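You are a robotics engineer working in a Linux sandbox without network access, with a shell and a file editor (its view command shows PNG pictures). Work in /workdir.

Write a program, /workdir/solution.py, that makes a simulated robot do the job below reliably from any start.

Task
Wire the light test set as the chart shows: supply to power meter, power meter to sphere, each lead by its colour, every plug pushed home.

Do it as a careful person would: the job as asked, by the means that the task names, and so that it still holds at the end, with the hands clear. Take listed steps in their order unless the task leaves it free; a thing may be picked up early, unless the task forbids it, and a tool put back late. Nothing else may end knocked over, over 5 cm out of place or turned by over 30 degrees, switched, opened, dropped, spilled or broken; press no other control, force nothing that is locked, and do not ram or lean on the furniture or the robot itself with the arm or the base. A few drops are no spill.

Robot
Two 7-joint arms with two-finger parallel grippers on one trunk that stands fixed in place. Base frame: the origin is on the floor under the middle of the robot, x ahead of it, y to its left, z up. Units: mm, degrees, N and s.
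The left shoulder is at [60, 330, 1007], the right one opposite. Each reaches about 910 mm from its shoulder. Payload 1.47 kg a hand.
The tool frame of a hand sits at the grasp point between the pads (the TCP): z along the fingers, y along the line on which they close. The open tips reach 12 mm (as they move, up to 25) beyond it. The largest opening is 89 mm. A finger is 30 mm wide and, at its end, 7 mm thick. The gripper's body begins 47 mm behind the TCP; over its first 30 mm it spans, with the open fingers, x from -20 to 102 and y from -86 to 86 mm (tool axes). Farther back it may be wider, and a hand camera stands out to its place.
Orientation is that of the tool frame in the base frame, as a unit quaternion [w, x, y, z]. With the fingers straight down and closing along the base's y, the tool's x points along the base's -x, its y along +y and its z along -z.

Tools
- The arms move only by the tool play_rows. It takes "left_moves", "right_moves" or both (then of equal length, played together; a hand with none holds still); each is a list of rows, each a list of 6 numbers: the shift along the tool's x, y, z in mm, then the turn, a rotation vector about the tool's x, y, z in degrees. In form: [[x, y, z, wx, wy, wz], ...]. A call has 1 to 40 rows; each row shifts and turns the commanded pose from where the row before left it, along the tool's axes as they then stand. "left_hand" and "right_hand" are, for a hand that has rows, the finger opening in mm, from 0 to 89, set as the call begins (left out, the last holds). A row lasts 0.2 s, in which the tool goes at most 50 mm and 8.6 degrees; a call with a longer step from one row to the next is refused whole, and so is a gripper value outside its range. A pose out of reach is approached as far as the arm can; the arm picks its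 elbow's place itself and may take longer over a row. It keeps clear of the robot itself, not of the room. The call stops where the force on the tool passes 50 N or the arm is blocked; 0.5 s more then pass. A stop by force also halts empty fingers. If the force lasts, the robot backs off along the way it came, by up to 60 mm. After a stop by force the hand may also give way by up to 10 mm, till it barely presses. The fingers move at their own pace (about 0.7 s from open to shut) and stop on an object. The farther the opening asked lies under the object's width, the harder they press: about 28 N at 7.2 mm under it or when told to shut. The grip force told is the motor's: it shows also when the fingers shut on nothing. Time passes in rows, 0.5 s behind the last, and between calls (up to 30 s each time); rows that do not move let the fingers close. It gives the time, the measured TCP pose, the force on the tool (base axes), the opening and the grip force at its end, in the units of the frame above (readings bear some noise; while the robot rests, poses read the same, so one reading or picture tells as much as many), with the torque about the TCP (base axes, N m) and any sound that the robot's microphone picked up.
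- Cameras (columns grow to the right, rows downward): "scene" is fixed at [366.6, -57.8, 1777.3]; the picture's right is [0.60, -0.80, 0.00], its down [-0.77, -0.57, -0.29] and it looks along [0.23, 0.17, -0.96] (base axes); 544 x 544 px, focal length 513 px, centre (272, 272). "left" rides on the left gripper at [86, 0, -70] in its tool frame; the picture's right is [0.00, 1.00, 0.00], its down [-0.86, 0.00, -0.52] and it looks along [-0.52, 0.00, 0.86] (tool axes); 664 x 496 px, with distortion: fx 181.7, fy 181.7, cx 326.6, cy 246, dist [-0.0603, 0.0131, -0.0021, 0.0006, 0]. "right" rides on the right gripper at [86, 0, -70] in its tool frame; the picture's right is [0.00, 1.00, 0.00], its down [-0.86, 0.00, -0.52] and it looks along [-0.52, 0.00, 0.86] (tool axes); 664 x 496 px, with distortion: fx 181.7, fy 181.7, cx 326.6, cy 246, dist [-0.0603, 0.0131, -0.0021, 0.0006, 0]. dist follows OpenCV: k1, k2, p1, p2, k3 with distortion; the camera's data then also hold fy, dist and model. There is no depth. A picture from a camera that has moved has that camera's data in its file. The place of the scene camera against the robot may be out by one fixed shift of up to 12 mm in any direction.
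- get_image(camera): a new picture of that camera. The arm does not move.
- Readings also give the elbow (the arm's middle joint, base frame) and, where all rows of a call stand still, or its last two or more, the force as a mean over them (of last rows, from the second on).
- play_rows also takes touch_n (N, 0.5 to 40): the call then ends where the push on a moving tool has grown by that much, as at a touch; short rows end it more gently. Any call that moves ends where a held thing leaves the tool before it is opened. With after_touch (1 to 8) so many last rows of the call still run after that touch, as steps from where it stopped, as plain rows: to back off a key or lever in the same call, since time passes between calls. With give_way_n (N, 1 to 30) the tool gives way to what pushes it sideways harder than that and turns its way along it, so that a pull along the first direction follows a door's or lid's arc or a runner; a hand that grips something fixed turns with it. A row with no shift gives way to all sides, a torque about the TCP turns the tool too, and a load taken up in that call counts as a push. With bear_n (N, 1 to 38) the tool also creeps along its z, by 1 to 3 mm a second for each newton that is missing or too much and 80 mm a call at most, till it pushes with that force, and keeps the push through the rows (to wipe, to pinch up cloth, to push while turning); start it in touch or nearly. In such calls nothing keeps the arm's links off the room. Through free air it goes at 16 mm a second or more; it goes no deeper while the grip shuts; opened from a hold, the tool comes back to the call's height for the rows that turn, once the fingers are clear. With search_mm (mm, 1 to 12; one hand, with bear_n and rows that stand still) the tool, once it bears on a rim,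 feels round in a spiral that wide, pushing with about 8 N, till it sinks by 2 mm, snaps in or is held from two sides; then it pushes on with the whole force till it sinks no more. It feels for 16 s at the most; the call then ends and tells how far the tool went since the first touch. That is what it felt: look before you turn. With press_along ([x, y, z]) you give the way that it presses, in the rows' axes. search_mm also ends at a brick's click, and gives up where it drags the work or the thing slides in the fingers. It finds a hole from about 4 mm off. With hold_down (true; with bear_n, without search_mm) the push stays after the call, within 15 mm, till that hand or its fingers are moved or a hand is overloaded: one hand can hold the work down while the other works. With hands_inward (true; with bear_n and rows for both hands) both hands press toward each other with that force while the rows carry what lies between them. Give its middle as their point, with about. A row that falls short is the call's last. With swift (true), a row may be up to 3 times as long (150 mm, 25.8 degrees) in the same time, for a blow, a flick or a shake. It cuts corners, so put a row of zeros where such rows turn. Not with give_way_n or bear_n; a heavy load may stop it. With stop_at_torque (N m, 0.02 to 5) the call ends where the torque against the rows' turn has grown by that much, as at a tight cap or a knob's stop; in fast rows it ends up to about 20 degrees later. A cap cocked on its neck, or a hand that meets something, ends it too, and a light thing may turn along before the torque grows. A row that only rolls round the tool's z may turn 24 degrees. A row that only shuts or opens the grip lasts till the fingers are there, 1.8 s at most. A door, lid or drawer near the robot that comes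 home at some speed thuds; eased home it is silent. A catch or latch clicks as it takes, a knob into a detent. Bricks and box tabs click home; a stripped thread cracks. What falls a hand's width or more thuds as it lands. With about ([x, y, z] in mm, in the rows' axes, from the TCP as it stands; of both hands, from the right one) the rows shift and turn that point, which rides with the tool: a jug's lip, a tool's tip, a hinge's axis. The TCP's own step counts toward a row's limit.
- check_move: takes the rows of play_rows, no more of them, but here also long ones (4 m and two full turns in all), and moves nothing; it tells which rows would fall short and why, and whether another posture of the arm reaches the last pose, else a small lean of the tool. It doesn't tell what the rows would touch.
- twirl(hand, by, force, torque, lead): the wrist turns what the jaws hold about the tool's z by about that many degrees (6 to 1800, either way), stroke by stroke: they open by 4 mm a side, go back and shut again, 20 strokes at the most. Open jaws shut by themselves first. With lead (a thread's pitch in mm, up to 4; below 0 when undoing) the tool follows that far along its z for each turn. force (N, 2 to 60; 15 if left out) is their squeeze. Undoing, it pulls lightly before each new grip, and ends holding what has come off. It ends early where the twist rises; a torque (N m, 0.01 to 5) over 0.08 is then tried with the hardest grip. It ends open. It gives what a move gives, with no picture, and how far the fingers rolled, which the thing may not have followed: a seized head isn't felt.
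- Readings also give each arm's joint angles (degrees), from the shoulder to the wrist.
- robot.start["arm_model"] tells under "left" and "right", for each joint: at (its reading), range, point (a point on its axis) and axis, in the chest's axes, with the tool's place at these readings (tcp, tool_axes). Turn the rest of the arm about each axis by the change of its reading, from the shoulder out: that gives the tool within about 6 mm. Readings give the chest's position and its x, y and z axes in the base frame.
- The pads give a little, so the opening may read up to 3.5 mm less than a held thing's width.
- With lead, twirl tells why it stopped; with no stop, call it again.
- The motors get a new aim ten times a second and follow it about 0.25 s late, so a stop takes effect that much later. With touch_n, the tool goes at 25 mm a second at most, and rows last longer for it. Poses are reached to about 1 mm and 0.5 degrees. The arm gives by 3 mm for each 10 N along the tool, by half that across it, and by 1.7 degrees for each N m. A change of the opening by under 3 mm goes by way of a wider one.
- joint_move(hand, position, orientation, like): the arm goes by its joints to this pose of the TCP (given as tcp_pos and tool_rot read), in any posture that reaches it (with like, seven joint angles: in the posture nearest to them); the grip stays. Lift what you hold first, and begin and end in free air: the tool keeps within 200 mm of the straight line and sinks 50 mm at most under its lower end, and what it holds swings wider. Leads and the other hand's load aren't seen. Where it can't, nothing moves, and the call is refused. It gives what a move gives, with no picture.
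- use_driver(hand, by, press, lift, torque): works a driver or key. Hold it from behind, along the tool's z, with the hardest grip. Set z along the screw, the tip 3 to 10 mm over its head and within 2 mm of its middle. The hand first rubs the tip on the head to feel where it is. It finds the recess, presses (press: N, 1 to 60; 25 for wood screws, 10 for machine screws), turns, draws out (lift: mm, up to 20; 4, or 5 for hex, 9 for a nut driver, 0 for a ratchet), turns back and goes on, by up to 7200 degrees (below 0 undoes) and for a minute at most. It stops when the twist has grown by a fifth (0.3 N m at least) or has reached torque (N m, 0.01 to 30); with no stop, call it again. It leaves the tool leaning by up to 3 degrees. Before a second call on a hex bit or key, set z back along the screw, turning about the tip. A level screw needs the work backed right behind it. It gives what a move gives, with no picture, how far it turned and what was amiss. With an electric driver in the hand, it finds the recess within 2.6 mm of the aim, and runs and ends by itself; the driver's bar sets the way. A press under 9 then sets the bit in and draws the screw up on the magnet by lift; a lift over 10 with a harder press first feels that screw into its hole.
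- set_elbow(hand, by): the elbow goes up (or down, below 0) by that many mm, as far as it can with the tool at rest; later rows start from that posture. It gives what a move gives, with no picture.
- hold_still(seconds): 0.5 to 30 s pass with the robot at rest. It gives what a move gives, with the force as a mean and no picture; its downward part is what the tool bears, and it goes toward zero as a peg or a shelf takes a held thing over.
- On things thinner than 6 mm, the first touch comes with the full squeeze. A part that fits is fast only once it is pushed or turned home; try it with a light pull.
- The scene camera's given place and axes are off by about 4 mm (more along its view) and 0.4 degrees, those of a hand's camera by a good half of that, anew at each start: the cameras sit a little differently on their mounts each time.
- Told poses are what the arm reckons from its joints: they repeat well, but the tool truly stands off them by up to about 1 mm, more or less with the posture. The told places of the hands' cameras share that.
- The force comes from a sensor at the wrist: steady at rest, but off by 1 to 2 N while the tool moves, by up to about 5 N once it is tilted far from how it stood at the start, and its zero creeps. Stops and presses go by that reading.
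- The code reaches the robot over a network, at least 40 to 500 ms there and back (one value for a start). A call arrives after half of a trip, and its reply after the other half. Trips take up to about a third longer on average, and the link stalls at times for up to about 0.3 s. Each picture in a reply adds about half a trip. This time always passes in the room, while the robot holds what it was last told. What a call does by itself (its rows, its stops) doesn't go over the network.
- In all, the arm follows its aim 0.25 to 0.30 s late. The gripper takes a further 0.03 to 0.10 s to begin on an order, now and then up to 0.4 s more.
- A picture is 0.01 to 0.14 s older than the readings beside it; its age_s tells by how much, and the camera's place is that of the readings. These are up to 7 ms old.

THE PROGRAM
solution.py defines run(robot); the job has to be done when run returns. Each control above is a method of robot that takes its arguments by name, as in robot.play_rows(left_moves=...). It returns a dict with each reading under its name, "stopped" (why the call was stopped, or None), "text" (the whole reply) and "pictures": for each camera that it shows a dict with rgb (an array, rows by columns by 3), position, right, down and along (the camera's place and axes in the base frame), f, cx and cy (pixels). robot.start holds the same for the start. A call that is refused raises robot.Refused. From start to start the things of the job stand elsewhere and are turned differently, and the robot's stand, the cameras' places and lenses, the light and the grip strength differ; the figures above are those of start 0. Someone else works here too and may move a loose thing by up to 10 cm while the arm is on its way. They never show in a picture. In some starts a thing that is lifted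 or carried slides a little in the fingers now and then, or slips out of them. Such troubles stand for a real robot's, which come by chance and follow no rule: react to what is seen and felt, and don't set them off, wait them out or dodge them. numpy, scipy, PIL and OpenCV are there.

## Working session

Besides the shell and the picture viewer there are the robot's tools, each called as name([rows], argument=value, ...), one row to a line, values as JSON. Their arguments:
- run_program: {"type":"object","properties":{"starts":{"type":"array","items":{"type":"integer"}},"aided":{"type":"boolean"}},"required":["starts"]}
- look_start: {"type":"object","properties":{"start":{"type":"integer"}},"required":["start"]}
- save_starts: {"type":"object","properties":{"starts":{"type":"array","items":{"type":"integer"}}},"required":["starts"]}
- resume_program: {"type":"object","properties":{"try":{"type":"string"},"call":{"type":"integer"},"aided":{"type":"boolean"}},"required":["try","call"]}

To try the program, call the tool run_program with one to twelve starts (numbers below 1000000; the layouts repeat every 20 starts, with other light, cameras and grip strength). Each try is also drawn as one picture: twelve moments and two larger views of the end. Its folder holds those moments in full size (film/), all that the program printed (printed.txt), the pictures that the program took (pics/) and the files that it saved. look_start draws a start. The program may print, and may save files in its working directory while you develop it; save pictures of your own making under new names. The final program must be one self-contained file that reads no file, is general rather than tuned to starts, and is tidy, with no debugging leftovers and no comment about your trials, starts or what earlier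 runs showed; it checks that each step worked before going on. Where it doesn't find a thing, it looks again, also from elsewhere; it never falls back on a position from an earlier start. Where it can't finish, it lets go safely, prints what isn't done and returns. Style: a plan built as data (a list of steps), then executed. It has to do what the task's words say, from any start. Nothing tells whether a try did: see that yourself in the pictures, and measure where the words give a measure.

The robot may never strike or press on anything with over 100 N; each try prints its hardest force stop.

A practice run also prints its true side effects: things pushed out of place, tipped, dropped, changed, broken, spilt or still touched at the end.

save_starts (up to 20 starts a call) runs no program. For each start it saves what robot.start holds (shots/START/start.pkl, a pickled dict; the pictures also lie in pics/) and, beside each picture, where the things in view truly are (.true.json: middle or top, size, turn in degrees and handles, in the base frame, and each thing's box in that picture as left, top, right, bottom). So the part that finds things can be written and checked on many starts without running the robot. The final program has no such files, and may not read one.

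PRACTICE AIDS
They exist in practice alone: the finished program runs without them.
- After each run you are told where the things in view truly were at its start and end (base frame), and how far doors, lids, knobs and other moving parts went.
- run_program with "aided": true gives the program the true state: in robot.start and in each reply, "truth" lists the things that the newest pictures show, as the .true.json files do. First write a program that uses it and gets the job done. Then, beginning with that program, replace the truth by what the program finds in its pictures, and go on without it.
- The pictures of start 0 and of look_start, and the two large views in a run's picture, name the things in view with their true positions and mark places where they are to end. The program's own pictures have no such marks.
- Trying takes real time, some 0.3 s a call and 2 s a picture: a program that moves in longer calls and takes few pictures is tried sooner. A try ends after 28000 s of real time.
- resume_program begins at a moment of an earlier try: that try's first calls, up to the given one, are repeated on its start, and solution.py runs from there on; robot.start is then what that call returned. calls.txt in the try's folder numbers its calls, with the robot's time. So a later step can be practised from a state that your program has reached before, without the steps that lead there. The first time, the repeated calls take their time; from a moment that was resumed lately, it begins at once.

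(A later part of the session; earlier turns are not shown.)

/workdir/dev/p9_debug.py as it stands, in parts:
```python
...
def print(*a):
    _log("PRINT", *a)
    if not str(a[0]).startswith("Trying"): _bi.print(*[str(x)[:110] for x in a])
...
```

```bash
cd /workdir/dev && cat p4_job.py
```

```text
# ---------------------------------------------------------------------- grasps

CARRY = 60.0        # a plug is carried this far over the bench, above all cables
LOOKOUT = 160.0     # the TCP's height over the bench between plugs
STANDOFF = 50.0     # from the pin's tip to the socket, while lining up
FEW = 10            # so many points of a grasp's room may seem taken by noise

# Points on the outside of the gripper, its camera and the wrist, in the tool's axes.
HAND_OUTLINE = np.array([(x, y * side, z) for side in (-1, 0, 1) for x, y, z in (
    (-15, 22, 25), (15, 22, 25), (-18, 45, -25), (18, 45, -25), (-20, 58, -50), (20, 58, -50),
    (-38, 50, -80), (38, 50, -80), (-62, 35, -85), (-62, 35, -120), (-45, 45, -160), (45, 45, -160),
    (-45, 45, -220), (45, 45, -220), (102, 22, -52), (115, 22, -80), (100, 22, -100))], float)


def box_points(thing, radius, start, end, half_width, low):
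    """Points of a box round a lying thing of this radius: along its axis, to its sides, and over the bench."""
    grid = np.meshgrid(np.arange(start, end, 1.5), np.linspace(-half_width, half_width, round(half_width / 0.75) + 1),
                       np.arange(low, SOCKET_HEIGHT + 5.0, 3.0) - radius)
    return thing.centre + np.stack(grid, axis=-1).reshape(-1, 3) @ [thing.axis, heading(thing.yaw + 90), UP]


@dataclass(frozen=True)
class Grasp:
    """A way to hold a plug, or a stretch of its cable, from above."""
    kind: str
    opening: float
    tilt: float
    along: float                    # the pads' middle on the plug's axis
    clearance: float                # the fingertips' height over the bench
    radius: float = PLUG_RADIUS     # of what is held
    turn: float = 0.0               # the hand's heading less the plug's

    def pose(self, plug):
        """Where the hand is when it holds a plug at this place."""
        tilt = np.radians(self.tilt)
        depth = FINGER_END + (self.clearance - self.radius + FINGER_HALF_WIDTH * np.sin(tilt)) / np.cos(tilt)
        pose = Pose(plug.centre + self.along * plug.axis, plug.yaw + self.turn, self.tilt)
        return pose.moved(-depth * pose.frame[:, 2])

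    def room(self, plug):
        """Points of the room that the fingers need."""
        return box_points(plug, self.radius, self.along - FINGER_HALF_WIDTH - 1.0, self.along + FINGER_HALF_WIDTH + 1.0,
                          self.opening / 2 + FINGER_THICKNESS, 10.0 if self.kind == "light" else 2.0)


# Holds firm enough to push a plug home, best first.
FIRM_GRASPS = [Grasp("firm", opening, tilt, along, 1.2)
               for along, tilt, opening in product((-5.0, -12.0), (10.0, 15.0), (26.0, 21.0, 18.0))]
# Holds that pass over cables on the bench, good for laying a plug down elsewhere.
LIGHT_GRASPS = [Grasp("light", opening, tilt, along, 4.8)
                for along, tilt, opening in product((-5.0, -14.0, 6.0), (4.0, 14.0), (26.0, 20.0))]
# A hold on the cable, for towing a plug out from under others.
CABLE_GRASP = Grasp("cable", 17.0, 2.0, 0.0, 0.5, CABLE_RADIUS)


@dataclass
class Move:
    """A grasp on a plug or a stretch of cable, where to bring it, and how much speaks against that."""
    grasp: Grasp
    thing: Plug
    goal: Plug
    cost: float
    back: float = 0.0    # how far it is drawn back on the bench before it is lifted

    @property
    def grip(self):
        return self.grasp.pose(self.thing)

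    @property
    def route(self):
        """The hand's way from the grip to the goal."""
        start, end = self.grip.moved(-self.back * self.thing.axis), self.grasp.pose(self.goal)
        top = start.position[2] + (3.0 if self.grasp.kind == "cable" else CARRY)
        return [self.grip.moved(2.0 * UP), start.moved(2.0 * UP), start.at_height(top), end.at_height(top), end]


# --------------------------------------------------------------------- the job

TRIES = 30          # for each stage
PUSH = 18.0         # N, as are the next two
HARD_PUSH = 26.0
SNAG = 7.0          # a pull that tells of a cable drawn taut
EASY = 20.0         # a move that costs less is made without looking for others
BLOCKED = 1e5       # the cost of a move that cannot be made
MOST_SLIDE = 3.0    # a plug that sits farther off in the fingers is taken anew


class Job:
    """What is known of the test set, and the steps that wire it."""

    def __init__(self, robot):
        self.robot = robot
        self.arms = [Arm(robot, "left"), Arm(robot, "right")]
        self.arm = self.arms[0]    # the one at work; the other rests
        self.panel = None
        self.bench = None          # its height
        self.touches = []          # the heights at which the fingers have felt it
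        self.wired = set()         # sockets whose plugs are home
        self.doubtful = set()      # sockets in which a plug may stand without being home
        self.last_seen = {}        # colour: where its loose plugs were
        self.setbacks = Counter()  # by socket
        self.tried = []            # the moves so far
        self.socket = None         # the one being worked for
        self.grasp = None          # how something is being held

    # Getting about

    def use(self, arm):
        if arm is not self.arm:
            self.arm.rest()
            self.arm = arm

    def arms_for(self, y):
        """Both arms, the better one for work at this place across the bench first."""
        return sorted(self.arms, key=lambda arm: -y * arm.outward - 140.0 * (arm is self.arm))

    def is_clear(self, route):
        """Whether the hand keeps off the instruments all along the route."""
        poses = route[:1] + [pose for a, b in zip(route, route[1:]) for pose in a.steps_to(b, 20.0, 10.0)]
        points = np.concatenate([pose.position + HAND_OUTLINE @ pose.frame.T for pose in poses])
        sphere = (self.panel.socket("sphere N") + self.panel.socket("sphere L")) / 2
        sphere = sphere + SPHERE_DEPTH * self.panel.inward + (SPHERE_HEIGHT - SOCKET_HEIGHT) * UP
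        off_cases = np.maximum(self.panel.gap(points), points[:, 2] - self.bench - CASE_HEIGHT)
        return min(off_cases.min(), np.linalg.norm(points - sphere, axis=1).min() - SPHERE_RADIUS) > 4.0

    def lookout(self, pose):
        """A high pose near this one, from which the hand can go anywhere."""
        back = max(0.0, 60.0 + 60.0 * min(abs(pose.yaw) / 90.0, 1.0) - self.panel.gap(pose.position))
        return pose.at_height(self.bench + LOOKOUT).moved(-back * self.panel.inward)

    def in_socket(self, socket, gap=BODY_END - PIN_END):
        """The socket's plug in line with it, with this gap before the pin; pushed home if none is given."""
        centre = self.panel.socket(socket) - (gap + PIN_END) * self.panel.inward
        return Plug(SOCKET_COLOUR[socket], centre, self.panel.yaw)

    def look_down(self, y, gap, height=LOOKOUT, tilt=5.0):
        """A view of the bench with the TCP at this place across it and this far from the panel."""
        self.use(self.arms_for(y)[0])
        place = self.panel.first + (self.panel.first[1] - y) * self.panel.right - gap * self.panel.inward
        self.arm.go(Pose(place, self.panel.yaw, tilt).at_height(self.bench + height), opening=26.0)
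        self.arm.spread_elbow()
        view = self.arm.look()
        view.keep_to_bench(self.panel, self.bench)
        return view

    def look_at(self, place):
        """A close view from as straight above the place as the instruments allow."""
        return self.look_down(place[1], max(self.panel.gap(place) - 75.0, 42.0), height=115.0, tilt=2.0)

    # Finding things

    def get_ready(self):
        """Put both arms at rest and sight each camera in on its own fingertips."""
        for arm in sorted(self.arms, key=lambda arm: -arm.position[1] * arm.outward):
            arm.rest()
            arm.set_fingers(89.0)
            for shift in ([-50, 40 * arm.outward, -60], [80, -120 * arm.outward, 0], [-30, 80 * arm.outward, 60]):
                error = find_mount_error(arm.look(), arm.position, arm.frame, arm.width)
                if error is not None:
                    arm.mount_error = arm.frame.T @ error
                    break
                arm.go(arm.pose.moved(np.array(shift, float)))

    def find_sockets(self):
        for x, y, z in ((470, 150, 950), (430, 100, 920), (450, 240, 980)):
            views = []
            for arm in self.arms[::-1]:
                arm.go(Pose(np.array([x, y * arm.outward, z], float), 0.0, 30.0), opening=89.0)
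                views.append(arm.look())
                arm.rest()
            self.panel = find_panel(views)
            if self.panel is not None:
                self.bench = self.panel.first[2] - SOCKET_HEIGHT
                return
        raise Setback("the row of sockets is not to be seen")

    def loose_plugs(self, view, colour):
        return find_plugs(view, colour, self.bench, [self.in_socket(socket, -12.0) for socket in SOCKET_ROW])

    def locate(self, empty):
        """The loose plugs for these sockets, and the views taken; looks along the bench if need be."""
        wanted = Counter(SOCKET_COLOUR[socket] for socket in empty)
        y = np.mean([self.last_seen.get(SOCKET_COLOUR[socket], self.panel.socket(socket))[1] for socket in empty])
        found, views = {colour: [] for colour in wanted}, []
        for aside, gap in product((0, -110, 110, -300, 300), (60, 170)):
            count = sum(len(plugs) for plugs in found.values())
            if count == len(empty) or (count and len(views) >= 2):
                break
            views.append(self.look_down(np.clip(y + aside, -480, 480), gap))
            for colour in wanted:
                found[colour] = distinct(found[colour] + self.loose_plugs(views[-1], colour))[:wanted[colour]]
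        for colour, plugs in found.items():
            if plugs:
                self.last_seen[colour] = np.mean([plug.centre for plug in plugs], axis=0)
        return [plug for plugs in found.values() for plug in plugs], views

    def look_again(self, plug):
        """The plug as a close view shows it, and that view."""
        view = self.look_at(plug.centre)
        seen = [other for other in self.loose_plugs(view, plug.colour) + [fit_plug(view, plug)]
                if np.linalg.norm(other.centre - plug.centre) < 20]
        best = min(seen, key=lambda other: other.misfit, default=None)
        if best is None or best.misfit > 0.45:
            raise Setback(f"the {plug.colour} plug is no longer where it was seen")
        return (best if best.misfit < plug.misfit + 0.08 else plug), view

    def unseen(self, sockets, gap):
        """Those of the sockets that show no plug of their colour, looked at from up to three places."""
        y = np.mean([self.panel.socket(socket)[1] for socket in sockets])
        for aside in (0.0, 70.0, -70.0):
            if sockets:
                view = self.look_down(y + aside, 60.0)
                sockets = [socket for socket in sockets if not shows_plug(view, self.in_socket(socket, gap))]
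        return sockets

    # Choosing what to do

    def crowding(self, views, room, thing):
        """How much of other leads there is in this room round the thing. Cables arch up only near the sockets."""
        gap, offset = self.panel.gap(room), (room - self.panel.first) @ self.panel.right
        if any(((gap < 55.0) & (np.abs(offset - SOCKET_ROW[socket]) < PLUG_RADIUS)).any() for socket in self.wired):
            return BLOCKED
        arch = np.maximum(SOCKET_HEIGHT + 5.0 - (gap - 90.0) / 3.0, 17.0)
        return 3.0 * max(in_the_way(views, room[room[:, 2] < self.bench + arch][None], thing) - FEW, 0)

    def pair_up(self, plugs, empty):
        """Each plug with its socket, so that no lead crosses itself."""
        for colour in CHROMA:
            sockets = [socket for socket in empty if SOCKET_COLOUR[socket] == colour]
            ends = sorted((plug for plug in plugs if plug.colour == colour), key=lambda plug: -plug.centre[1])
            if len(ends) == 1:
                sockets.sort(key=lambda socket: np.linalg.norm(self.panel.socket(socket) - ends[0].centre))
            yield from zip(ends, sockets)

    def covers(self, socket, plugs):
        """How many of the plugs will lie under the cable that arches out of this socket."""
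        lead = [self.in_socket(other, 140.0).centre for other in SOCKET_ROW
                if SOCKET_COLOUR[other] == SOCKET_COLOUR[socket]]
        bend = self.in_socket(socket, 90.0).centre
        cable = np.concatenate([np.linspace(self.in_socket(socket, 0.0).centre, bend),
                                np.linspace(bend, np.mean(lead, axis=0))])
        return sum(np.linalg.norm((cable - plug.centre)[:, :2], axis=1).min() < 30.0 for plug in plugs)

    def choose_plug(self, plugs, empty, views):
        """The next plug and its socket: one lead at a time, and its harder plug first, while the lead is slack."""
        pairs = list(self.pair_up(plugs, empty))
        hemmed_in = {socket: self.crowding(views, FIRM_GRASPS[2].room(plug), plug) > 0 for plug, socket in pairs}

        def drawback(pair):
            plug, socket = pair
            lead = [other for other in SOCKET_ROW if SOCKET_COLOUR[other] == plug.colour]
            twins = [other for other in plugs if other.colour == plug.colour and other is not plug]
            strangers = [other for other in plugs if other.colour != plug.colour]
            for_lead = sum(self.covers(other, strangers) + hemmed_in.get(other, 0) - 6 * (other in self.wired)
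                           for other in lead)
            for_plug = 100.0 * self.covers(socket, twins) - 200.0 * hemmed_in[socket] + sum(
                0.3 * np.linalg.norm(self.panel.socket(socket) - twin.centre) for twin in twins)
            return 400.0 * for_lead + for_plug + 300.0 * max(self.setbacks[socket] - 2, 0)

        return min(pairs, key=drawback)

    def approach(self, grip):
        above = grip.moved(CARRY * UP)
        return [self.lookout(above), above]

    def cost(self, move):
        """A move's cost, raised where much the same has been tried before."""
        return move.cost + sum(300.0 * np.exp(-np.linalg.norm(move.grip.position - other.grip.position) / 15.0)
                               for other in self.tried
                               if (other.grasp.kind, other.thing.colour) == (move.grasp.kind, move.thing.colour))

    def first_possible(self, moves):
        """The cheapest of the moves that an arm can carry out, with that arm put to work; None if none."""
        out_of_reach = set()
        for move in sorted(moves, key=self.cost):
            route = [*self.approach(move.grip), move.grip, *move.route]
            like = (move.grasp.tilt, move.grasp.turn, move.goal.yaw, *move.goal.centre)
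            if move.cost >= BLOCKED or like in out_of_reach or not self.is_clear(route):
                continue
            if move.grasp.kind == "firm":
                route.append(route[-1].moved((STANDOFF + 26.0) * self.panel.inward))
            # A wrist turns farther outward than inward, so the heading counts as well as the place.
            middle = (move.thing.centre[1] + move.goal.centre[1]) / 2
            for arm in self.arms_for(middle + np.clip(2 * move.grip.yaw, -200, 200)):
                if all(-70 < pose.yaw * arm.outward < 240 for pose in route):
                    self.use(arm)
                    if arm.reaches(route):
                        return move
            out_of_reach.add(like)
        return None

    def draw_back(self, grasp, plug, views):
        """How far the plug has to be drawn back to get its front out from under other cables."""
        start = grasp.along + FINGER_HALF_WIDTH
        front = box_points(plug, PLUG_RADIUS, start, PIN_END + 2.0, PLUG_RADIUS, 11.0)
        return PIN_END + 15.0 - start if self.crowding(views, front, plug) else 0.0

    def firm_moves(self, plug, views):
        """Moves that bring the plug right before its socket."""
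        goal = self.in_socket(self.socket, STANDOFF)
        return [Move(grasp, plug, goal, rank + self.crowding(views, grasp.room(plug), plug),
                     self.draw_back(grasp, plug, views)) for rank, grasp in enumerate(FIRM_GRASPS)]

    def free_places(self, plug, views):
        """Bare spots on the mat for the plug, the handiest for its socket first."""
        wish = self.in_socket(self.socket, 100.0).centre
        wish[2] = plug.centre[2]
        points = sheet((wish + plug.centre) / 2, self.panel.right, self.panel.inward, 300, 200, 2.0)
        bare = np.max([view.sample(view.mat, points) + plug.masked(view, points) for view in views], axis=0) > 0.5
        taken = np.max([view.sample(view.others(plug.colour), points) for view in views], axis=0) > 0.4
        room = ndimage.uniform_filter((bare & ~taken).astype(float), (37, 27))
        gap, moved = self.panel.gap(points), np.linalg.norm(points - plug.centre, axis=2)
        cost = 3000 * (1 - room) + np.linalg.norm(points - wish, axis=2) + 0.5 * moved
        cost[(gap < 80) | (gap > 200) | (moved < 25)] = np.inf
        for _ in range(3):
            place, _ = best_place(points, -cost)
            cost[np.linalg.norm(points - place, axis=2) < 60] = np.inf
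            yield place + 12.0 * UP

    def light_moves(self, plug, views):
        """Moves that lay the plug, held either way round, on a bare spot with its pin towards the panel."""
        moves, places = [], list(self.free_places(plug, views))
        for grasp in LIGHT_GRASPS:
            cost, back = 80.0 + self.crowding(views, grasp.room(plug), plug), self.draw_back(grasp, plug, views)
            moves += [Move(replace(grasp, turn=turn), plug, Plug(plug.colour, place, part * plug.yaw), cost, back)
                      for part, turn, place in product((0.0, 0.5), (0, 180, -180), places)]
        return moves

    def cable_moves(self, plug, views):
        """Moves that tow the plug, by a bare stretch of its cable, to where it lies free."""
        path = trace_cable(views[-1], plug, 150.0)
        level = lambda thing, radius: replace(thing, centre=np.array([*thing.centre[:2], self.bench + radius]))
        spots = [level(spot, PLUG_RADIUS) for spot in path[2:] if 70.0 < self.panel.gap(spot.centre) < 250.0]
        if not spots:
            return []
        spot = min(spots, key=lambda spot: self.crowding(views, FIRM_GRASPS[1].room(spot), spot))
        pull = np.linalg.norm(spot.centre - plug.centre) + 10.0
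        anchors = [self.in_socket(socket, -SLEEVE_END - BODY_END).centre for socket in self.wired
                   if SOCKET_COLOUR[socket] == plug.colour]
        moves = []
        for k in range(2, len(path) - 1, 2):
            grip = level(replace(path[k], yaw=wrap(np.mean([near.yaw for near in path[k - 1:k + 2]]))), CABLE_RADIUS)
            goal = replace(grip, centre=grip.centre - pull * grip.axis + 3.0 * UP)
            slack = CABLE_LENGTH - 50.0 - 6.0 * k
            taut = sum(max(np.linalg.norm(goal.centre - anchor) - slack, 0.0) for anchor in anchors)
            cost = (120.0 + 2.0 * k + self.crowding(views, CABLE_GRASP.room(grip), grip) + 5.0 * taut
                    + 6.0 * crossing(views[-1], grip.centre, goal.centre, plug.colour))
            moves += [Move(replace(CABLE_GRASP, turn=turn), grip, goal, cost)
                      for turn in (0, 180, -180) if abs(grip.yaw + turn) < 120]
        return moves

    def choose_move(self, plug, views):
        """What to do with this plug; where it is hemmed in, look from the side and along its cable first."""
        move = self.first_possible(move for move in self.firm_moves(plug, views) if self.cost(move) < EASY)
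        if move is None:
            aside = plug.centre - 80.0 * self.arm.outward * self.panel.right
            views = [*views, self.look_at(aside), self.look_at(plug.centre - 75.0 * plug.axis)]
            move = self.first_possible(self.firm_moves(plug, views) + self.light_moves(plug, views)
                                       + self.cable_moves(plug, views))
        if move is None:
            raise Setback(f"there is no way to get at the {plug.colour} plug")
        self.tried.append(move)
        return move

    # Handling a lead

    def take(self, move):
        """Feel down to the bench astride the plug or cable, and grip it."""
        arm, grasp, pose = self.arm, move.grasp, move.grip
        arm.go(*self.approach(pose), opening=grasp.opening)
        arm.go(pose.moved(20.0 * UP), pace=20.0, within=1.2, touch_n=SNAG)
        if grasp.kind == "light" and self.touches:
            if arm.feel(pose.position - arm.position) and arm.position[2] > pose.position[2] + 3.0:
                raise Setback("a finger came down on something")
        else:
            touched = arm.feel(pose.position - arm.position - 16.0 * UP)
            rise = arm.position[2] + grasp.clearance - pose.position[2]
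            if not touched or rise > (2.5 if self.touches else 10.0):
                raise Setback("the fingers did not come down on the bench")
            self.touches.append(self.bench + rise)
            self.bench = median_low(self.touches)
            self.panel.first[2] = self.bench + SOCKET_HEIGHT
            arm.shift(pose.position + rise * UP - arm.position)
        self.grasp = grasp
        arm.set_fingers(0.0)
        if not -2.5 < arm.width - 2 * grasp.radius < (1.5 if grasp.kind == "firm" else 4.5):
            self.let_go()
            raise Setback(f"the fingers shut to {arm.width:.1f} mm, which is not the width they went for")

    def carry(self, move):
        width = self.arm.width
        self.arm.go(*move.route, pace=20.0, touch_n=SNAG)
        if self.arm.width < width / 2:
            raise Setback(f"the {move.thing.colour} lead has slipped out of the fingers")

    def let_go(self):
        self.arm.set_fingers(self.grasp.opening)
        self.grasp = None

    def put_down(self):
        """Lay what is held on the bench, away from the panel."""
        arm = self.arm
        if arm.width > CABLE_RADIUS:
            arm.feel(min(self.panel.gap(arm.position) - 85.0, 0.0) * self.panel.inward, SNAG)
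            lying = self.grasp.pose(Plug("", (self.bench + self.grasp.radius + 1.0) * UP, 0.0))
            arm.feel((lying.position[2] - arm.position[2]) * UP, SNAG)
        self.let_go()

    def withdraw(self):
        """Lay down what is still held, and draw the hand back from the panel and up."""
        if self.grasp is not None:
            self.put_down()
        arm = self.arm
        if self.panel is None or arm.position[2] > self.bench + LOOKOUT - 50.0:
            return
        for opening in (35.0, 50.0, 65.0, 80.0):
            back = arm.pose.moved(-np.clip(45.0 - self.panel.gap(arm.position), 0.0, 6.0) * self.panel.inward)
            route = [back, back.at_height(self.bench + 110.0), self.lookout(back)]
            if not arm.play(arm.rows_through(route, 30.0, 7.0), touch_n=SNAG):
                return
            # A cable that has caught on a finger drops off when the hand gives way to it.
            way = 30.0 * unit(arm.reading("contact_force") * [1, 1, 0] + self.panel.inward) - 20.0 * UP
            arm.feel(way - max(60.0 - self.panel.gap(arm.position + way), 0.0) * self.panel.inward, 2 * SNAG)
            arm.set_fingers(opening)
        raise Setback("the hand is caught in a cable")

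    def line_up(self):
        """Check the plug in the fingers; tells the hand's pose that puts its pin on the hole."""
        arm, view = self.arm, self.arm.look()
        due = self.in_socket(self.socket, STANDOFF)
        held = replace(due, centre=due.centre + arm.position - self.grasp.pose(due).position)
        slide = find_slide(view, held)
        if slide is None or abs(slide) > MOST_SLIDE:
            raise Setback("the plug does not sit right in the fingers")
        if colour_of(view, held, 8.0, 13.0) != held.colour:
            raise Setback(f"the plug in the fingers is not {held.colour}")
        hole = find_hole(view, self.panel, self.socket)
        if hole is None:
            arm.go(self.grasp.pose(self.in_socket(self.socket, STANDOFF / 2)), pace=15.0)
            hole = find_hole(arm.look(), self.panel, self.socket)
        aside = 0.0 if hole is None else (hole - self.panel.socket(self.socket)) @ self.panel.right
        return self.grasp.pose(self.in_socket(self.socket, 0.0)).moved(aside * self.panel.right)

    def insert(self):
        """Feel the pin into the hole, push until it snaps, try it with a light pull, and let go."""
        arm, inward = self.arm, self.panel.inward
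        arm.go(self.line_up().moved(-9.0 * inward), pace=15.0, within=0.7)
        arm.feel(30.0 * inward)
        self.doubtful.add(self.socket)
        snapped = arm.press(inward, PUSH, search_mm=5.0)
        home = self.grasp.pose(self.in_socket(self.socket)).position
        if not snapped and (home - arm.position) @ inward < 11.0 and arm.width > PLUG_RADIUS:
            snapped = arm.press(inward, HARD_PUSH)
        arm.ease(inward)
        if not snapped:
            arm.shift(-25.0 * inward, pace=2.5)
            arm.sounds.discard("pop")
            raise Setback(f"the plug did not snap into {self.socket}")
        slack = arm.load(inward)
        arm.shift(-2.5 * inward, pace=1.0)
        holds = arm.load(inward) - slack > 2.5
        arm.shift(5.0 * inward, pace=1.5)
        self.let_go()
        if arm.has_heard("pop") or not holds:
            raise Setback(f"the plug does not hold in {self.socket}")
        self.doubtful.remove(self.socket)
        self.wired.add(self.socket)

    def reseat(self):
        """Grip a plug that stands in its socket, and press it home."""
        grasp, plug = FIRM_GRASPS[0], self.in_socket(self.socket, -8.0)
        self.use(self.arms_for(2 * plug.centre[1])[0])
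        arm, pose = self.arm, grasp.pose(plug)
        arm.go(*self.approach(pose), pose.moved(25.0 * UP), opening=grasp.opening)
        arm.feel(pose.position - arm.position)
        arm.set_fingers(0.0)
        gripped = arm.width > PLUG_RADIUS
        if gripped:
            arm.press(self.panel.inward, HARD_PUSH)
            arm.ease(self.panel.inward)
        arm.set_fingers(grasp.opening)
        if not gripped:
            raise Setback(f"the fingers found no plug in {self.socket}")
        self.wired.add(self.socket)

    def advance(self, empty):
        """Bring one loose plug home, or else to where it can be taken better."""
        for socket in sorted(self.doubtful.intersection(empty)):
            self.doubtful.remove(socket)
            if not self.unseen([socket], -10.0):
                self.socket = socket
                return self.reseat()
        plugs, views = self.locate(empty)
        if not plugs:
            raise Setback("no loose plug is to be seen")
        plug, self.socket = self.choose_plug(plugs, empty, views)
        plug, view = self.look_again(plug)
        move = self.choose_move(plug, [*views, view])
        self.take(move)
        self.carry(move)
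        if move.grasp.kind == "firm":
            self.insert()

    def still_empty(self, stages):
        """The sockets without a plug in the first stage that has any. A pop puts all plugs in doubt."""
        if any([arm.has_heard("pop") for arm in self.arms]):
            self.doubtful |= self.wired
            self.wired.clear()
        empty = ([socket for socket in stage if socket not in self.wired] for stage in stages)
        return next(filter(None, empty), [])

    def connect(self, stages):
        """Work until all sockets of these stages hold their plugs."""
        for _ in range(TRIES):
            try:
                self.withdraw()
                empty = self.still_empty(stages)
                if not empty:
                    return
                self.advance(empty)
            except (Setback, self.robot.Refused) as setback:
                print(f"Trying again: {setback}.")
                self.setbacks[self.socket] += 1
        raise Setback("the tries are used up")

    def inspect(self, stages):
        """Look at the sockets of these stages, and wire again any that has lost its plug."""
        for sockets in stages[::-1]:
            lost = self.unseen(sockets, BODY_END - PIN_END)
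            self.wired.difference_update(lost)
            self.doubtful.update(lost)
        self.connect(stages)

    def clear_away(self):
        self.withdraw()
        self.arm.rest()


def make_plan():
    """The job as a list of steps: (what it is, action, arguments)."""
    return [
        ("get the hands ready", Job.get_ready, ()),
        ("find the sockets", Job.find_sockets, ()),
        ("wire the supply to the power meter", Job.connect, (STAGES[:1],)),
        ("look those leads over", Job.inspect, (STAGES[:1],)),
        ("wire the power meter to the sphere", Job.connect, (STAGES,)),
        ("look all leads over", Job.inspect, (STAGES,)),
        ("clear the hands", Job.clear_away, ()),
    ]


def run(robot):
    job, plan = Job(robot), make_plan()
    for number, (name, action, arguments) in enumerate(plan):
        try:
            action(job, *arguments)
        except (Setback, robot.Refused) as setback:
            print(f"Stopped: {setback}. Not done: {'; '.join(step[0] for step in plan[number:])}.")
            with suppress(Setback, robot.Refused):
                job.clear_away()
            return
    print("All four leads are wired as the chart shows.")
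```

```bash
cd /workdir/dev && cat p9_debug.py build.sh summ.sh story.sh mv.py ed.py; ls; ls ../runs | tail -20
```

```text
# ======================= development hook (not part of the final program)
import pickle as _pickle, time as _time, traceback as _tb, builtins as _bi
np.set_printoptions(precision=1, suppress=True, linewidth=220)
_run = run
_LOG = None
_TRUTH = [None]
_DATA = []
_T = [0.0]
def _log(*a):
    _bi.print(f"[{_T[0]:6.1f}]", *a, file=_LOG, flush=True)
def print(*a):
    _log("PRINT", *a)
    if not str(a[0]).startswith("Trying"): _bi.print(*[str(x)[:110] for x in a])
class _Spy:
    def __init__(s, r): s._r = r; s.start = r.start; s.Refused = r.Refused; s.n = 0
    def __getattr__(s, name):
        f = getattr(s._r, name)
        def call(**k):
            r = f(**k); s.n += 1
            if r.get("truth"): _TRUTH[0] = r["truth"]
            if "time_s" in r: _T[0] = r["time_s"]
            if name == "check_move":
                if "every row" not in r["text"]: _log("    check", r["text"][:160].replace("\n", " | "))
            elif name == "get_image":
                _log("    picture", k, s.n)
            else:
                h = k.get("hand") or ("left" if "left_moves" in k else "right")
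                o = {a: b for a, b in k.items() if "moves" not in a and a not in ("press_along", "like", "orientation", "position", "hand")}
                extra = [l for l in r["text"].splitlines() if l.startswith("heard") or "went" in l]
                R = Rotation.from_quat(np.roll(r[h + "_tool_rot"], -1)).as_matrix()
                _log(f"    #{s.n}", name, h[0], len(k.get(h + "_moves", [])), o, "p", np.array(r[h + "_tcp_pos"]),
                     "ytr", np.degrees([np.arctan2(-R[0, 1], R[1, 1]), np.arctan2(-R[2, 0], -R[2, 2]), R[2, 1]]),
                     "F", np.array(r[h + "_contact_force"]), "w", r[h + "_gripper_width"], "J", np.array(r[h + "_joint angles"]).round().astype(int)[[0, 1, 6]], (r["stopped"] or "")[:70], *extra)
            return r
        return call
def _true(colour, near):
    T = [t for t in (_TRUTH[0] or []) if t["name"] == colour + " plug"]
    if not T: return None
    t = min(T, key=lambda t: np.linalg.norm(np.array(t["centre"]) - near))
    return np.array(t["centre"]) - 3 * heading(t["yaw"] + 90), wrap(t["yaw"] + 90)
def _short(x):
    if isinstance(x, Plug):
        t = _true(x.colour, x.centre)
        e = "" if t is None or x.misfit == 0 else f" err({(x.centre - t[0]) @ x.axis:.1f},{(x.centre - t[0]) @ heading(x.yaw + 90):.1f},{x.centre[2] - t[0][2]:.1f},{wrap(x.yaw - t[1]):.1f})"
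        return f"<{x.colour} {x.centre} {x.yaw:.0f} m{x.misfit:.2f}{e}>"
    if isinstance(x, (list, tuple)): return "[" + ", ".join(_short(v) for v in x) + "]"
    if isinstance(x, (View, Job, Arm)): return ""
    if isinstance(x, Move): return f"{_short(x.grasp)} cost {x.cost:.0f} back {x.back:.0f} {_short(x.thing)} to {x.goal.centre} {x.goal.yaw:.0f}"
    if isinstance(x, Grasp): return f"G({x.kind} o{x.opening:.0f} t{x.tilt:.0f} a{x.along:.0f} c{x.clearance} r{x.turn:.0f})"
    return str(x)
def _trace(owner, name):
    f = getattr(owner, name) if owner else globals()[name]
    def g(*a, **k):
        if owner is Job: _log(">", name, a[0].socket)
        r = f(*a, **k)
        if r is not None: _log("<", name, _short(r))
        return r
    setattr(owner, name, g) if owner else globals().__setitem__(name, g)
for _n in ("locate", "look_again", "choose_move", "take", "put_down", "insert", "inspect", "reseat"):
    if hasattr(Job, _n): _trace(Job, _n)
for _n in ("find_mount_error", "find_hole", "find_panel", "find_slide"):
    if _n in globals(): _trace(None, _n)
_itw = in_the_way
def in_the_way(views, points, thing):
    n = _itw(views, points, thing)
    return n
_sp = shows_plug
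def shows_plug(view, plug):
    r = _sp(view, plug); _log("      shows", plug.colour, plug.centre, r, colour_of(view, plug, -10.0, 0.0)); return r
_look = Arm.look
def _look2(self):
    import sys
    v = _look(self); fr = sys._getframe(1); tag = fr.f_code.co_name
    job = fr.f_locals.get("self")
    d = dict(tag=tag, side=self.side, png=cv2.imencode(".png", v.rgb.astype(np.uint8))[1], position=v.origin, right=v.axes[0], down=v.axes[1], along=v.axes[2],
             f=v.lens[0], fy=v.lens[1], cx=v.lens[2], cy=v.lens[3], dist=v.dist, tcp=self.position, frame=self.frame, truth=_TRUTH[0], time=_T[0], n=self.robot.n,
             colour=fr.f_locals.get("colour"), socket=getattr(job, "socket", None))
    if tag == "line_up": d["colour"] = SOCKET_COLOUR[job.socket]
    if isinstance(job, Job) and job.panel is not None:
        d.update(first=job.panel.first.copy(), yaw=job.panel.yaw, bench=job.bench, wired=set(job.wired), grasp=job.grasp and vars(job.grasp).copy())
        if job.grasp is not None and d["colour"]:
            t = _true(d["colour"], self.position)
            if t is not None:
                nominal = job.grasp.pose(Plug("", np.zeros(3), self.pose.yaw))
                _log("    INHAND true-nominal", t[0] - (self.position - nominal.position), "yaw", round(t[1], 1))
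    _DATA.append(d)
    return v
Arm.look = _look2
def run(robot):
    global _LOG
    _LOG = open("log.txt", "w"); t0 = _time.time()
    try:
        _run(_Spy(robot))
    except Exception:
        _log(_tb.format_exc()); _bi.print("CRASH", _tb.format_exc()[-400:])
    _log("real seconds", round(_time.time() - t0))
    _pickle.dump(_DATA, open("data.pkl", "wb"))
#!/bin/bash
cd /workdir/dev
if [ "$1" = final ]; then cat p1_head.py p2_vision.py p3_arms.py p4_job.py > ../solution.py
else cat p1_head.py p2_vision.py p3_arms.py p4_job.py p9_debug.py > ../solution.py; fi
python -c "import ast;ast.parse(open('/workdir/solution.py').read())" && wc -l ../solution.py
#!/bin/bash
# one-line summary per run dir
for d in "$@"; do
  f=$d/log.txt
  echo "== $(basename $d) $(tail -1 $f | cut -c1-40) takes=$(grep -c '> take' $f) light=$(grep -c 'G(light' $f) cable=$(grep -c 'G(cable' $f) reseat=$(grep -c '> reseat' $f) jm=$(grep -c joint_move $f) nosnap=$(grep search_mm $f | grep -vc snap) falseshows=$(grep 'shows' $f | tail -8 | grep -c False)"
  grep -E 'PRINT|Traceback|Error' $f | grep -v 'All four' | cut -c1-120 | uniq -c -s 9 | head -8
done
#!/bin/bash
grep -E 'choose_move G|PRINT|picture|> reseat' /workdir/runs/$1/log.txt | sed -E "s/ m[0-9.]+( err\([^)]*\))?//g; s/< choose_move //; s/ +/ /g; s/.*picture.* ([0-9]+)$/@\1/; s/PRINT Trying again//; s/stopped in row.*//" | tr '\n' ' ' | sed -E 's/ (\[ ?[0-9]+\.[0-9]\])/\n\1/g' | cut -c1-190
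"""mv.py run:n,n,n run:n,n -> montage"""
from dv import *
ims=[]
for a in sys.argv[1:]:
    run,ns=a.split(':'); D={d['n']:d for d in pickle.load(open(f'/workdir/runs/{run}/data.pkl','rb'))}
    for n in ns.split(','):
        ims.append(label(view(D[int(n)]).rgb[0:300,127:527],f"{run[4:]} {n}"))
save('/workdir/dev/m1.png',grid(ims,3))
def edit(fn,pairs):
    s=open(fn).read()
    for a,b in pairs:
        assert s.count(a)==1,(fn,s.count(a),a)
        s=s.replace(a,b)
    open(fn,'w').write(s)
def between(fn,a,b,new):
    s=open(fn).read(); assert s.count(a)==1,(a,s.count(a)); i=s.index(a); j=s.index(b,i)
    open(fn,'w').write(s[:i]+new+s[j:])
build.sh
cases.py
dv.py
ed.py
explib.py
geo.py
kin.py
m1.png
m2.png
m3.png
m4.png
mont.py
mv.py
p1_head.py
p2_vision.py
p3_arms.py
p4_job.py
p9_debug.py
story.sh
summ.sh
t_black.py
t_c.py
t_f.py
t_g.py
t_k.py
t_l.py
t_vision.py
z1.png
z2.png
010_start12
010_start13
010_start14
010_start7
010_start8
010_start9
011_start13
011_start15
011_start16
011_start17
011_start18
011_start19
011_start7
011_start8
012_start13
012_start14
012_start2
012_start6
012_start7
012_start8
```

```bash
cd /workdir/dev && ./story.sh 012_start7
```

```text
@5 @10 @12 @16 @21 @23
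[ 42.8] G(firm o26 t10 a-5 c1.2 r0) cost 0 back 0 <red [496.5 85.7 746.1] -12> to [585.1 -6.4 779.1] -0 @31 @40 @42
[ 88.5] G(firm o26 t10 a-5 c1.2 r0) cost 0 back 0 <red [520.7 186.8 747.2] 34> to [586. 158.6 780.2] -0 @50 @63 @65
[ 137.5] G(firm o26 t10 a-5 c1.2 r0) cost 0 back 0 <black [606.8 -86.1 747. ] -3> to [585.7 98.6 780. ] -0 @73 @83 @85
[ 185.9] G(firm o26 t10 a-5 c1.2 r0) cost 0 back 0 <black [ 597.4 -184.4 747.2] -24> to [584.8 -61.4 780.2] -0 @93 @102 @104 @106
[ 233.2] G(firm o26 t10 a-5 c1.2 r0) cost 0 back 0 <blue [ 527.9 -304.9 747.2] -35> to [ 584.1 -196.4 780.2] -0 @114 @123 @125
[ 279.2] G(firm o26 t10 a-5 c1.2 r0) cost 0 back 0 <blue [ 477.7 -392. 747.8] -57> to [ 583.5 -301.4 780.8] -0 @133 @143 @145 @147 @149
[ 336.7] G(light o26 t4 a6 c4.8 r0) cost 80 back 0 <yellow [ 584.6 -220.5 747.7] -35> to [ 532.5 -360.7 759.7] -0 @161 @163 @165 @167
[ 387.1] G(light o20 t4 a6 c4.8 r-180) cost 80 back 0 <yellow [ 532.5 -358.6 747.7] -33> to [ 510.8 -375.7 759.7] -0 @189 @192
[ 436.8] G(firm o21 t10 a-5 c1.2 r0) cost 1 back 0 <yellow [ 504.8 -371. 747.7] -45> to [ 583.1 -361.4 780.7] -0 @200
[ 487.1] : the plug did not snap into sphere L. @213 @215 @217 @219 @221
[ 516.5] G(firm o26 t10 a-5 c1.2 r0) cost 0 back 0 <yellow [ 581.1 -349.9 747.8] -29> to [ 583.1 -361.4 780.8] -0 @229
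[ 535.0] : the plug does not sit right in the fingers. @235 @237 @239 @241
[ 559.4] G(light o26 t4 a6 c4.8 r0) cost 80 back 0 <yellow [ 575.2 -353.9 747.7] -23> to [ 538.1 -373.4 759.7] -0 @254 @256 @258 @260
[ 599.6] G(firm o26 t10 a-5 c1.2 r0) cost 0 back 0 <yellow [ 531.4 -364.9 747.7] -40> to [ 583.1 -361.4 780.7] -0 @268
[ 619.5] : the plug does not sit right in the fingers. @274 @276
[ 643.3] G(firm o26 t10 a-5 c1.2 r0) cost 0 back 0 <yellow [ 555.6 -136.3 747.7] 72> to [ 584.4 -141.4 780.7] -0 @286 @298 @300 @302 @304
[ 700.4] G(light o26 t14 a6 c4.8 r0) cost 80 back 0 <yellow [ 571.9 -344.6 747.7] -24> to [ 538.4 -372.8 759.7] -0 @316 @318 @320 @322
[ 739.4] G(light o26 t14 a-14 c4.8 r0) cost 80 back 0 <yellow [ 531. -368.6 747.7] -40> to [ 506.1 -372.7 759.7] -0 @334 @336 @338 @341
[ 780.0] G(firm o26 t15 a-12 c1.2 r0) cost 9 back 0 <yellow [ 484.9 -364.8 747.7] -61> to [ 583.1 -361.4 780.7] -0 @349
[ 801.9] : the plug does not sit right in the fingers. @355 @357 @359 @361
[ 824.1] G(firm o26 t15 a-12 c1.2 r0) cost 9 back 0 <yellow [ 574.4 -356.2 747.7] -6> to [ 583.1 -361.4 780.7] -0 @369 @382 @384
[ 876.6] PRINT All four leads are wired as the chart shows. 
```

```bash
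cd /workdir/dev && cat dv.py && python mv.py 012_start7:102,104,106,123,143,145,161,189,213
```

```text
import pickle, glob, sys
from geo import save, grid
exec(open('/workdir/dev/p1_head.py').read()+open('/workdir/dev/p2_vision.py').read()+open('/workdir/dev/p3_arms.py').read()+open('/workdir/dev/p4_job.py').read())
np.set_printoptions(precision=1,suppress=True,linewidth=200)
def data(run):
    f=glob.glob(f'/workdir/runs/{run}*/data.pkl')[0] if not run.endswith('.pkl') else run
    D=pickle.load(open(f,'rb'))
    return D
def view(d):
    d=dict(d); d['rgb']=cv2.imdecode(d['png'],1); return View(d)
def label(im,t):
    im=np.ascontiguousarray(im.astype(np.uint8)); cv2.putText(im,str(t),(3,13),0,0.45,(255,255,0),1); return im
if __name__=='__main__':
    D={d['n']:d for d in data(sys.argv[1])}
    if len(sys.argv)==2:
        print([(n,d['tag']) for n,d in D.items()])
    else:
        ims=[label(cv2.resize(view(D[int(n)]).rgb[20:340,107:547],None,fx=1.0,fy=1.0),n+' '+D[int(n)]['tag']) for n in sys.argv[2:]]
        save('/workdir/dev/m1.png',grid(ims,3))
```

View /workdir/dev/m1.png

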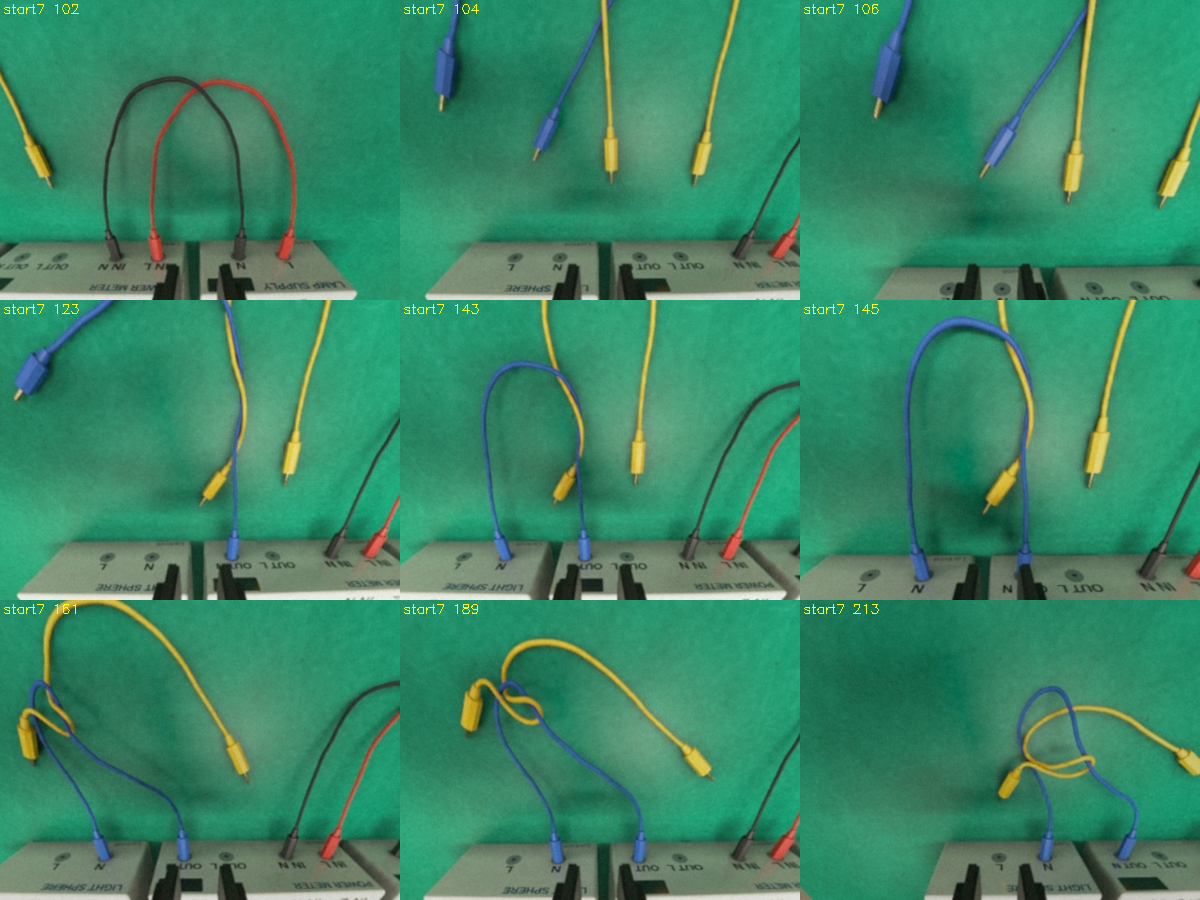

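```bash
cd /workdir && ls shots | head -30; ls shots/7 shots/7/pics; python - <<'E'
import cv2,numpy as np,glob
ims=[]
for s in range(20):
    f=glob.glob(f'/workdir/shots/{s}/pics/*scene.png')
    if not f: print('no',s); continue
    im=cv2.imread(f[0]); im=im[60:484,60:484]
    im=cv2.resize(im,(400,400)); cv2.putText(im,str(s),(3,18),0,0.6,(0,255,255),2); ims.append(im)
for k in range(2):
    part=ims[k*12:(k+1)*12]
    while len(part)%4: part.append(np.zeros_like(ims[0]))
    cv2.imwrite(f'/workdir/dev/z{k+1}.png',np.vstack([np.hstack(part[i:i+4]) for i in range(0,len(part),4)]))
E
```

```text
0
1
10
11
12
13
14
15
16
17
18
19
2
3
4
5
6
7
8
9
shots/7:
pics
start.pkl

shots/7/pics:
000_left.json
000_left.png
000_left.true.json
000_right.json
000_right.png
000_right.true.json
000_scene.json
000_scene.png
000_scene.true.json
```

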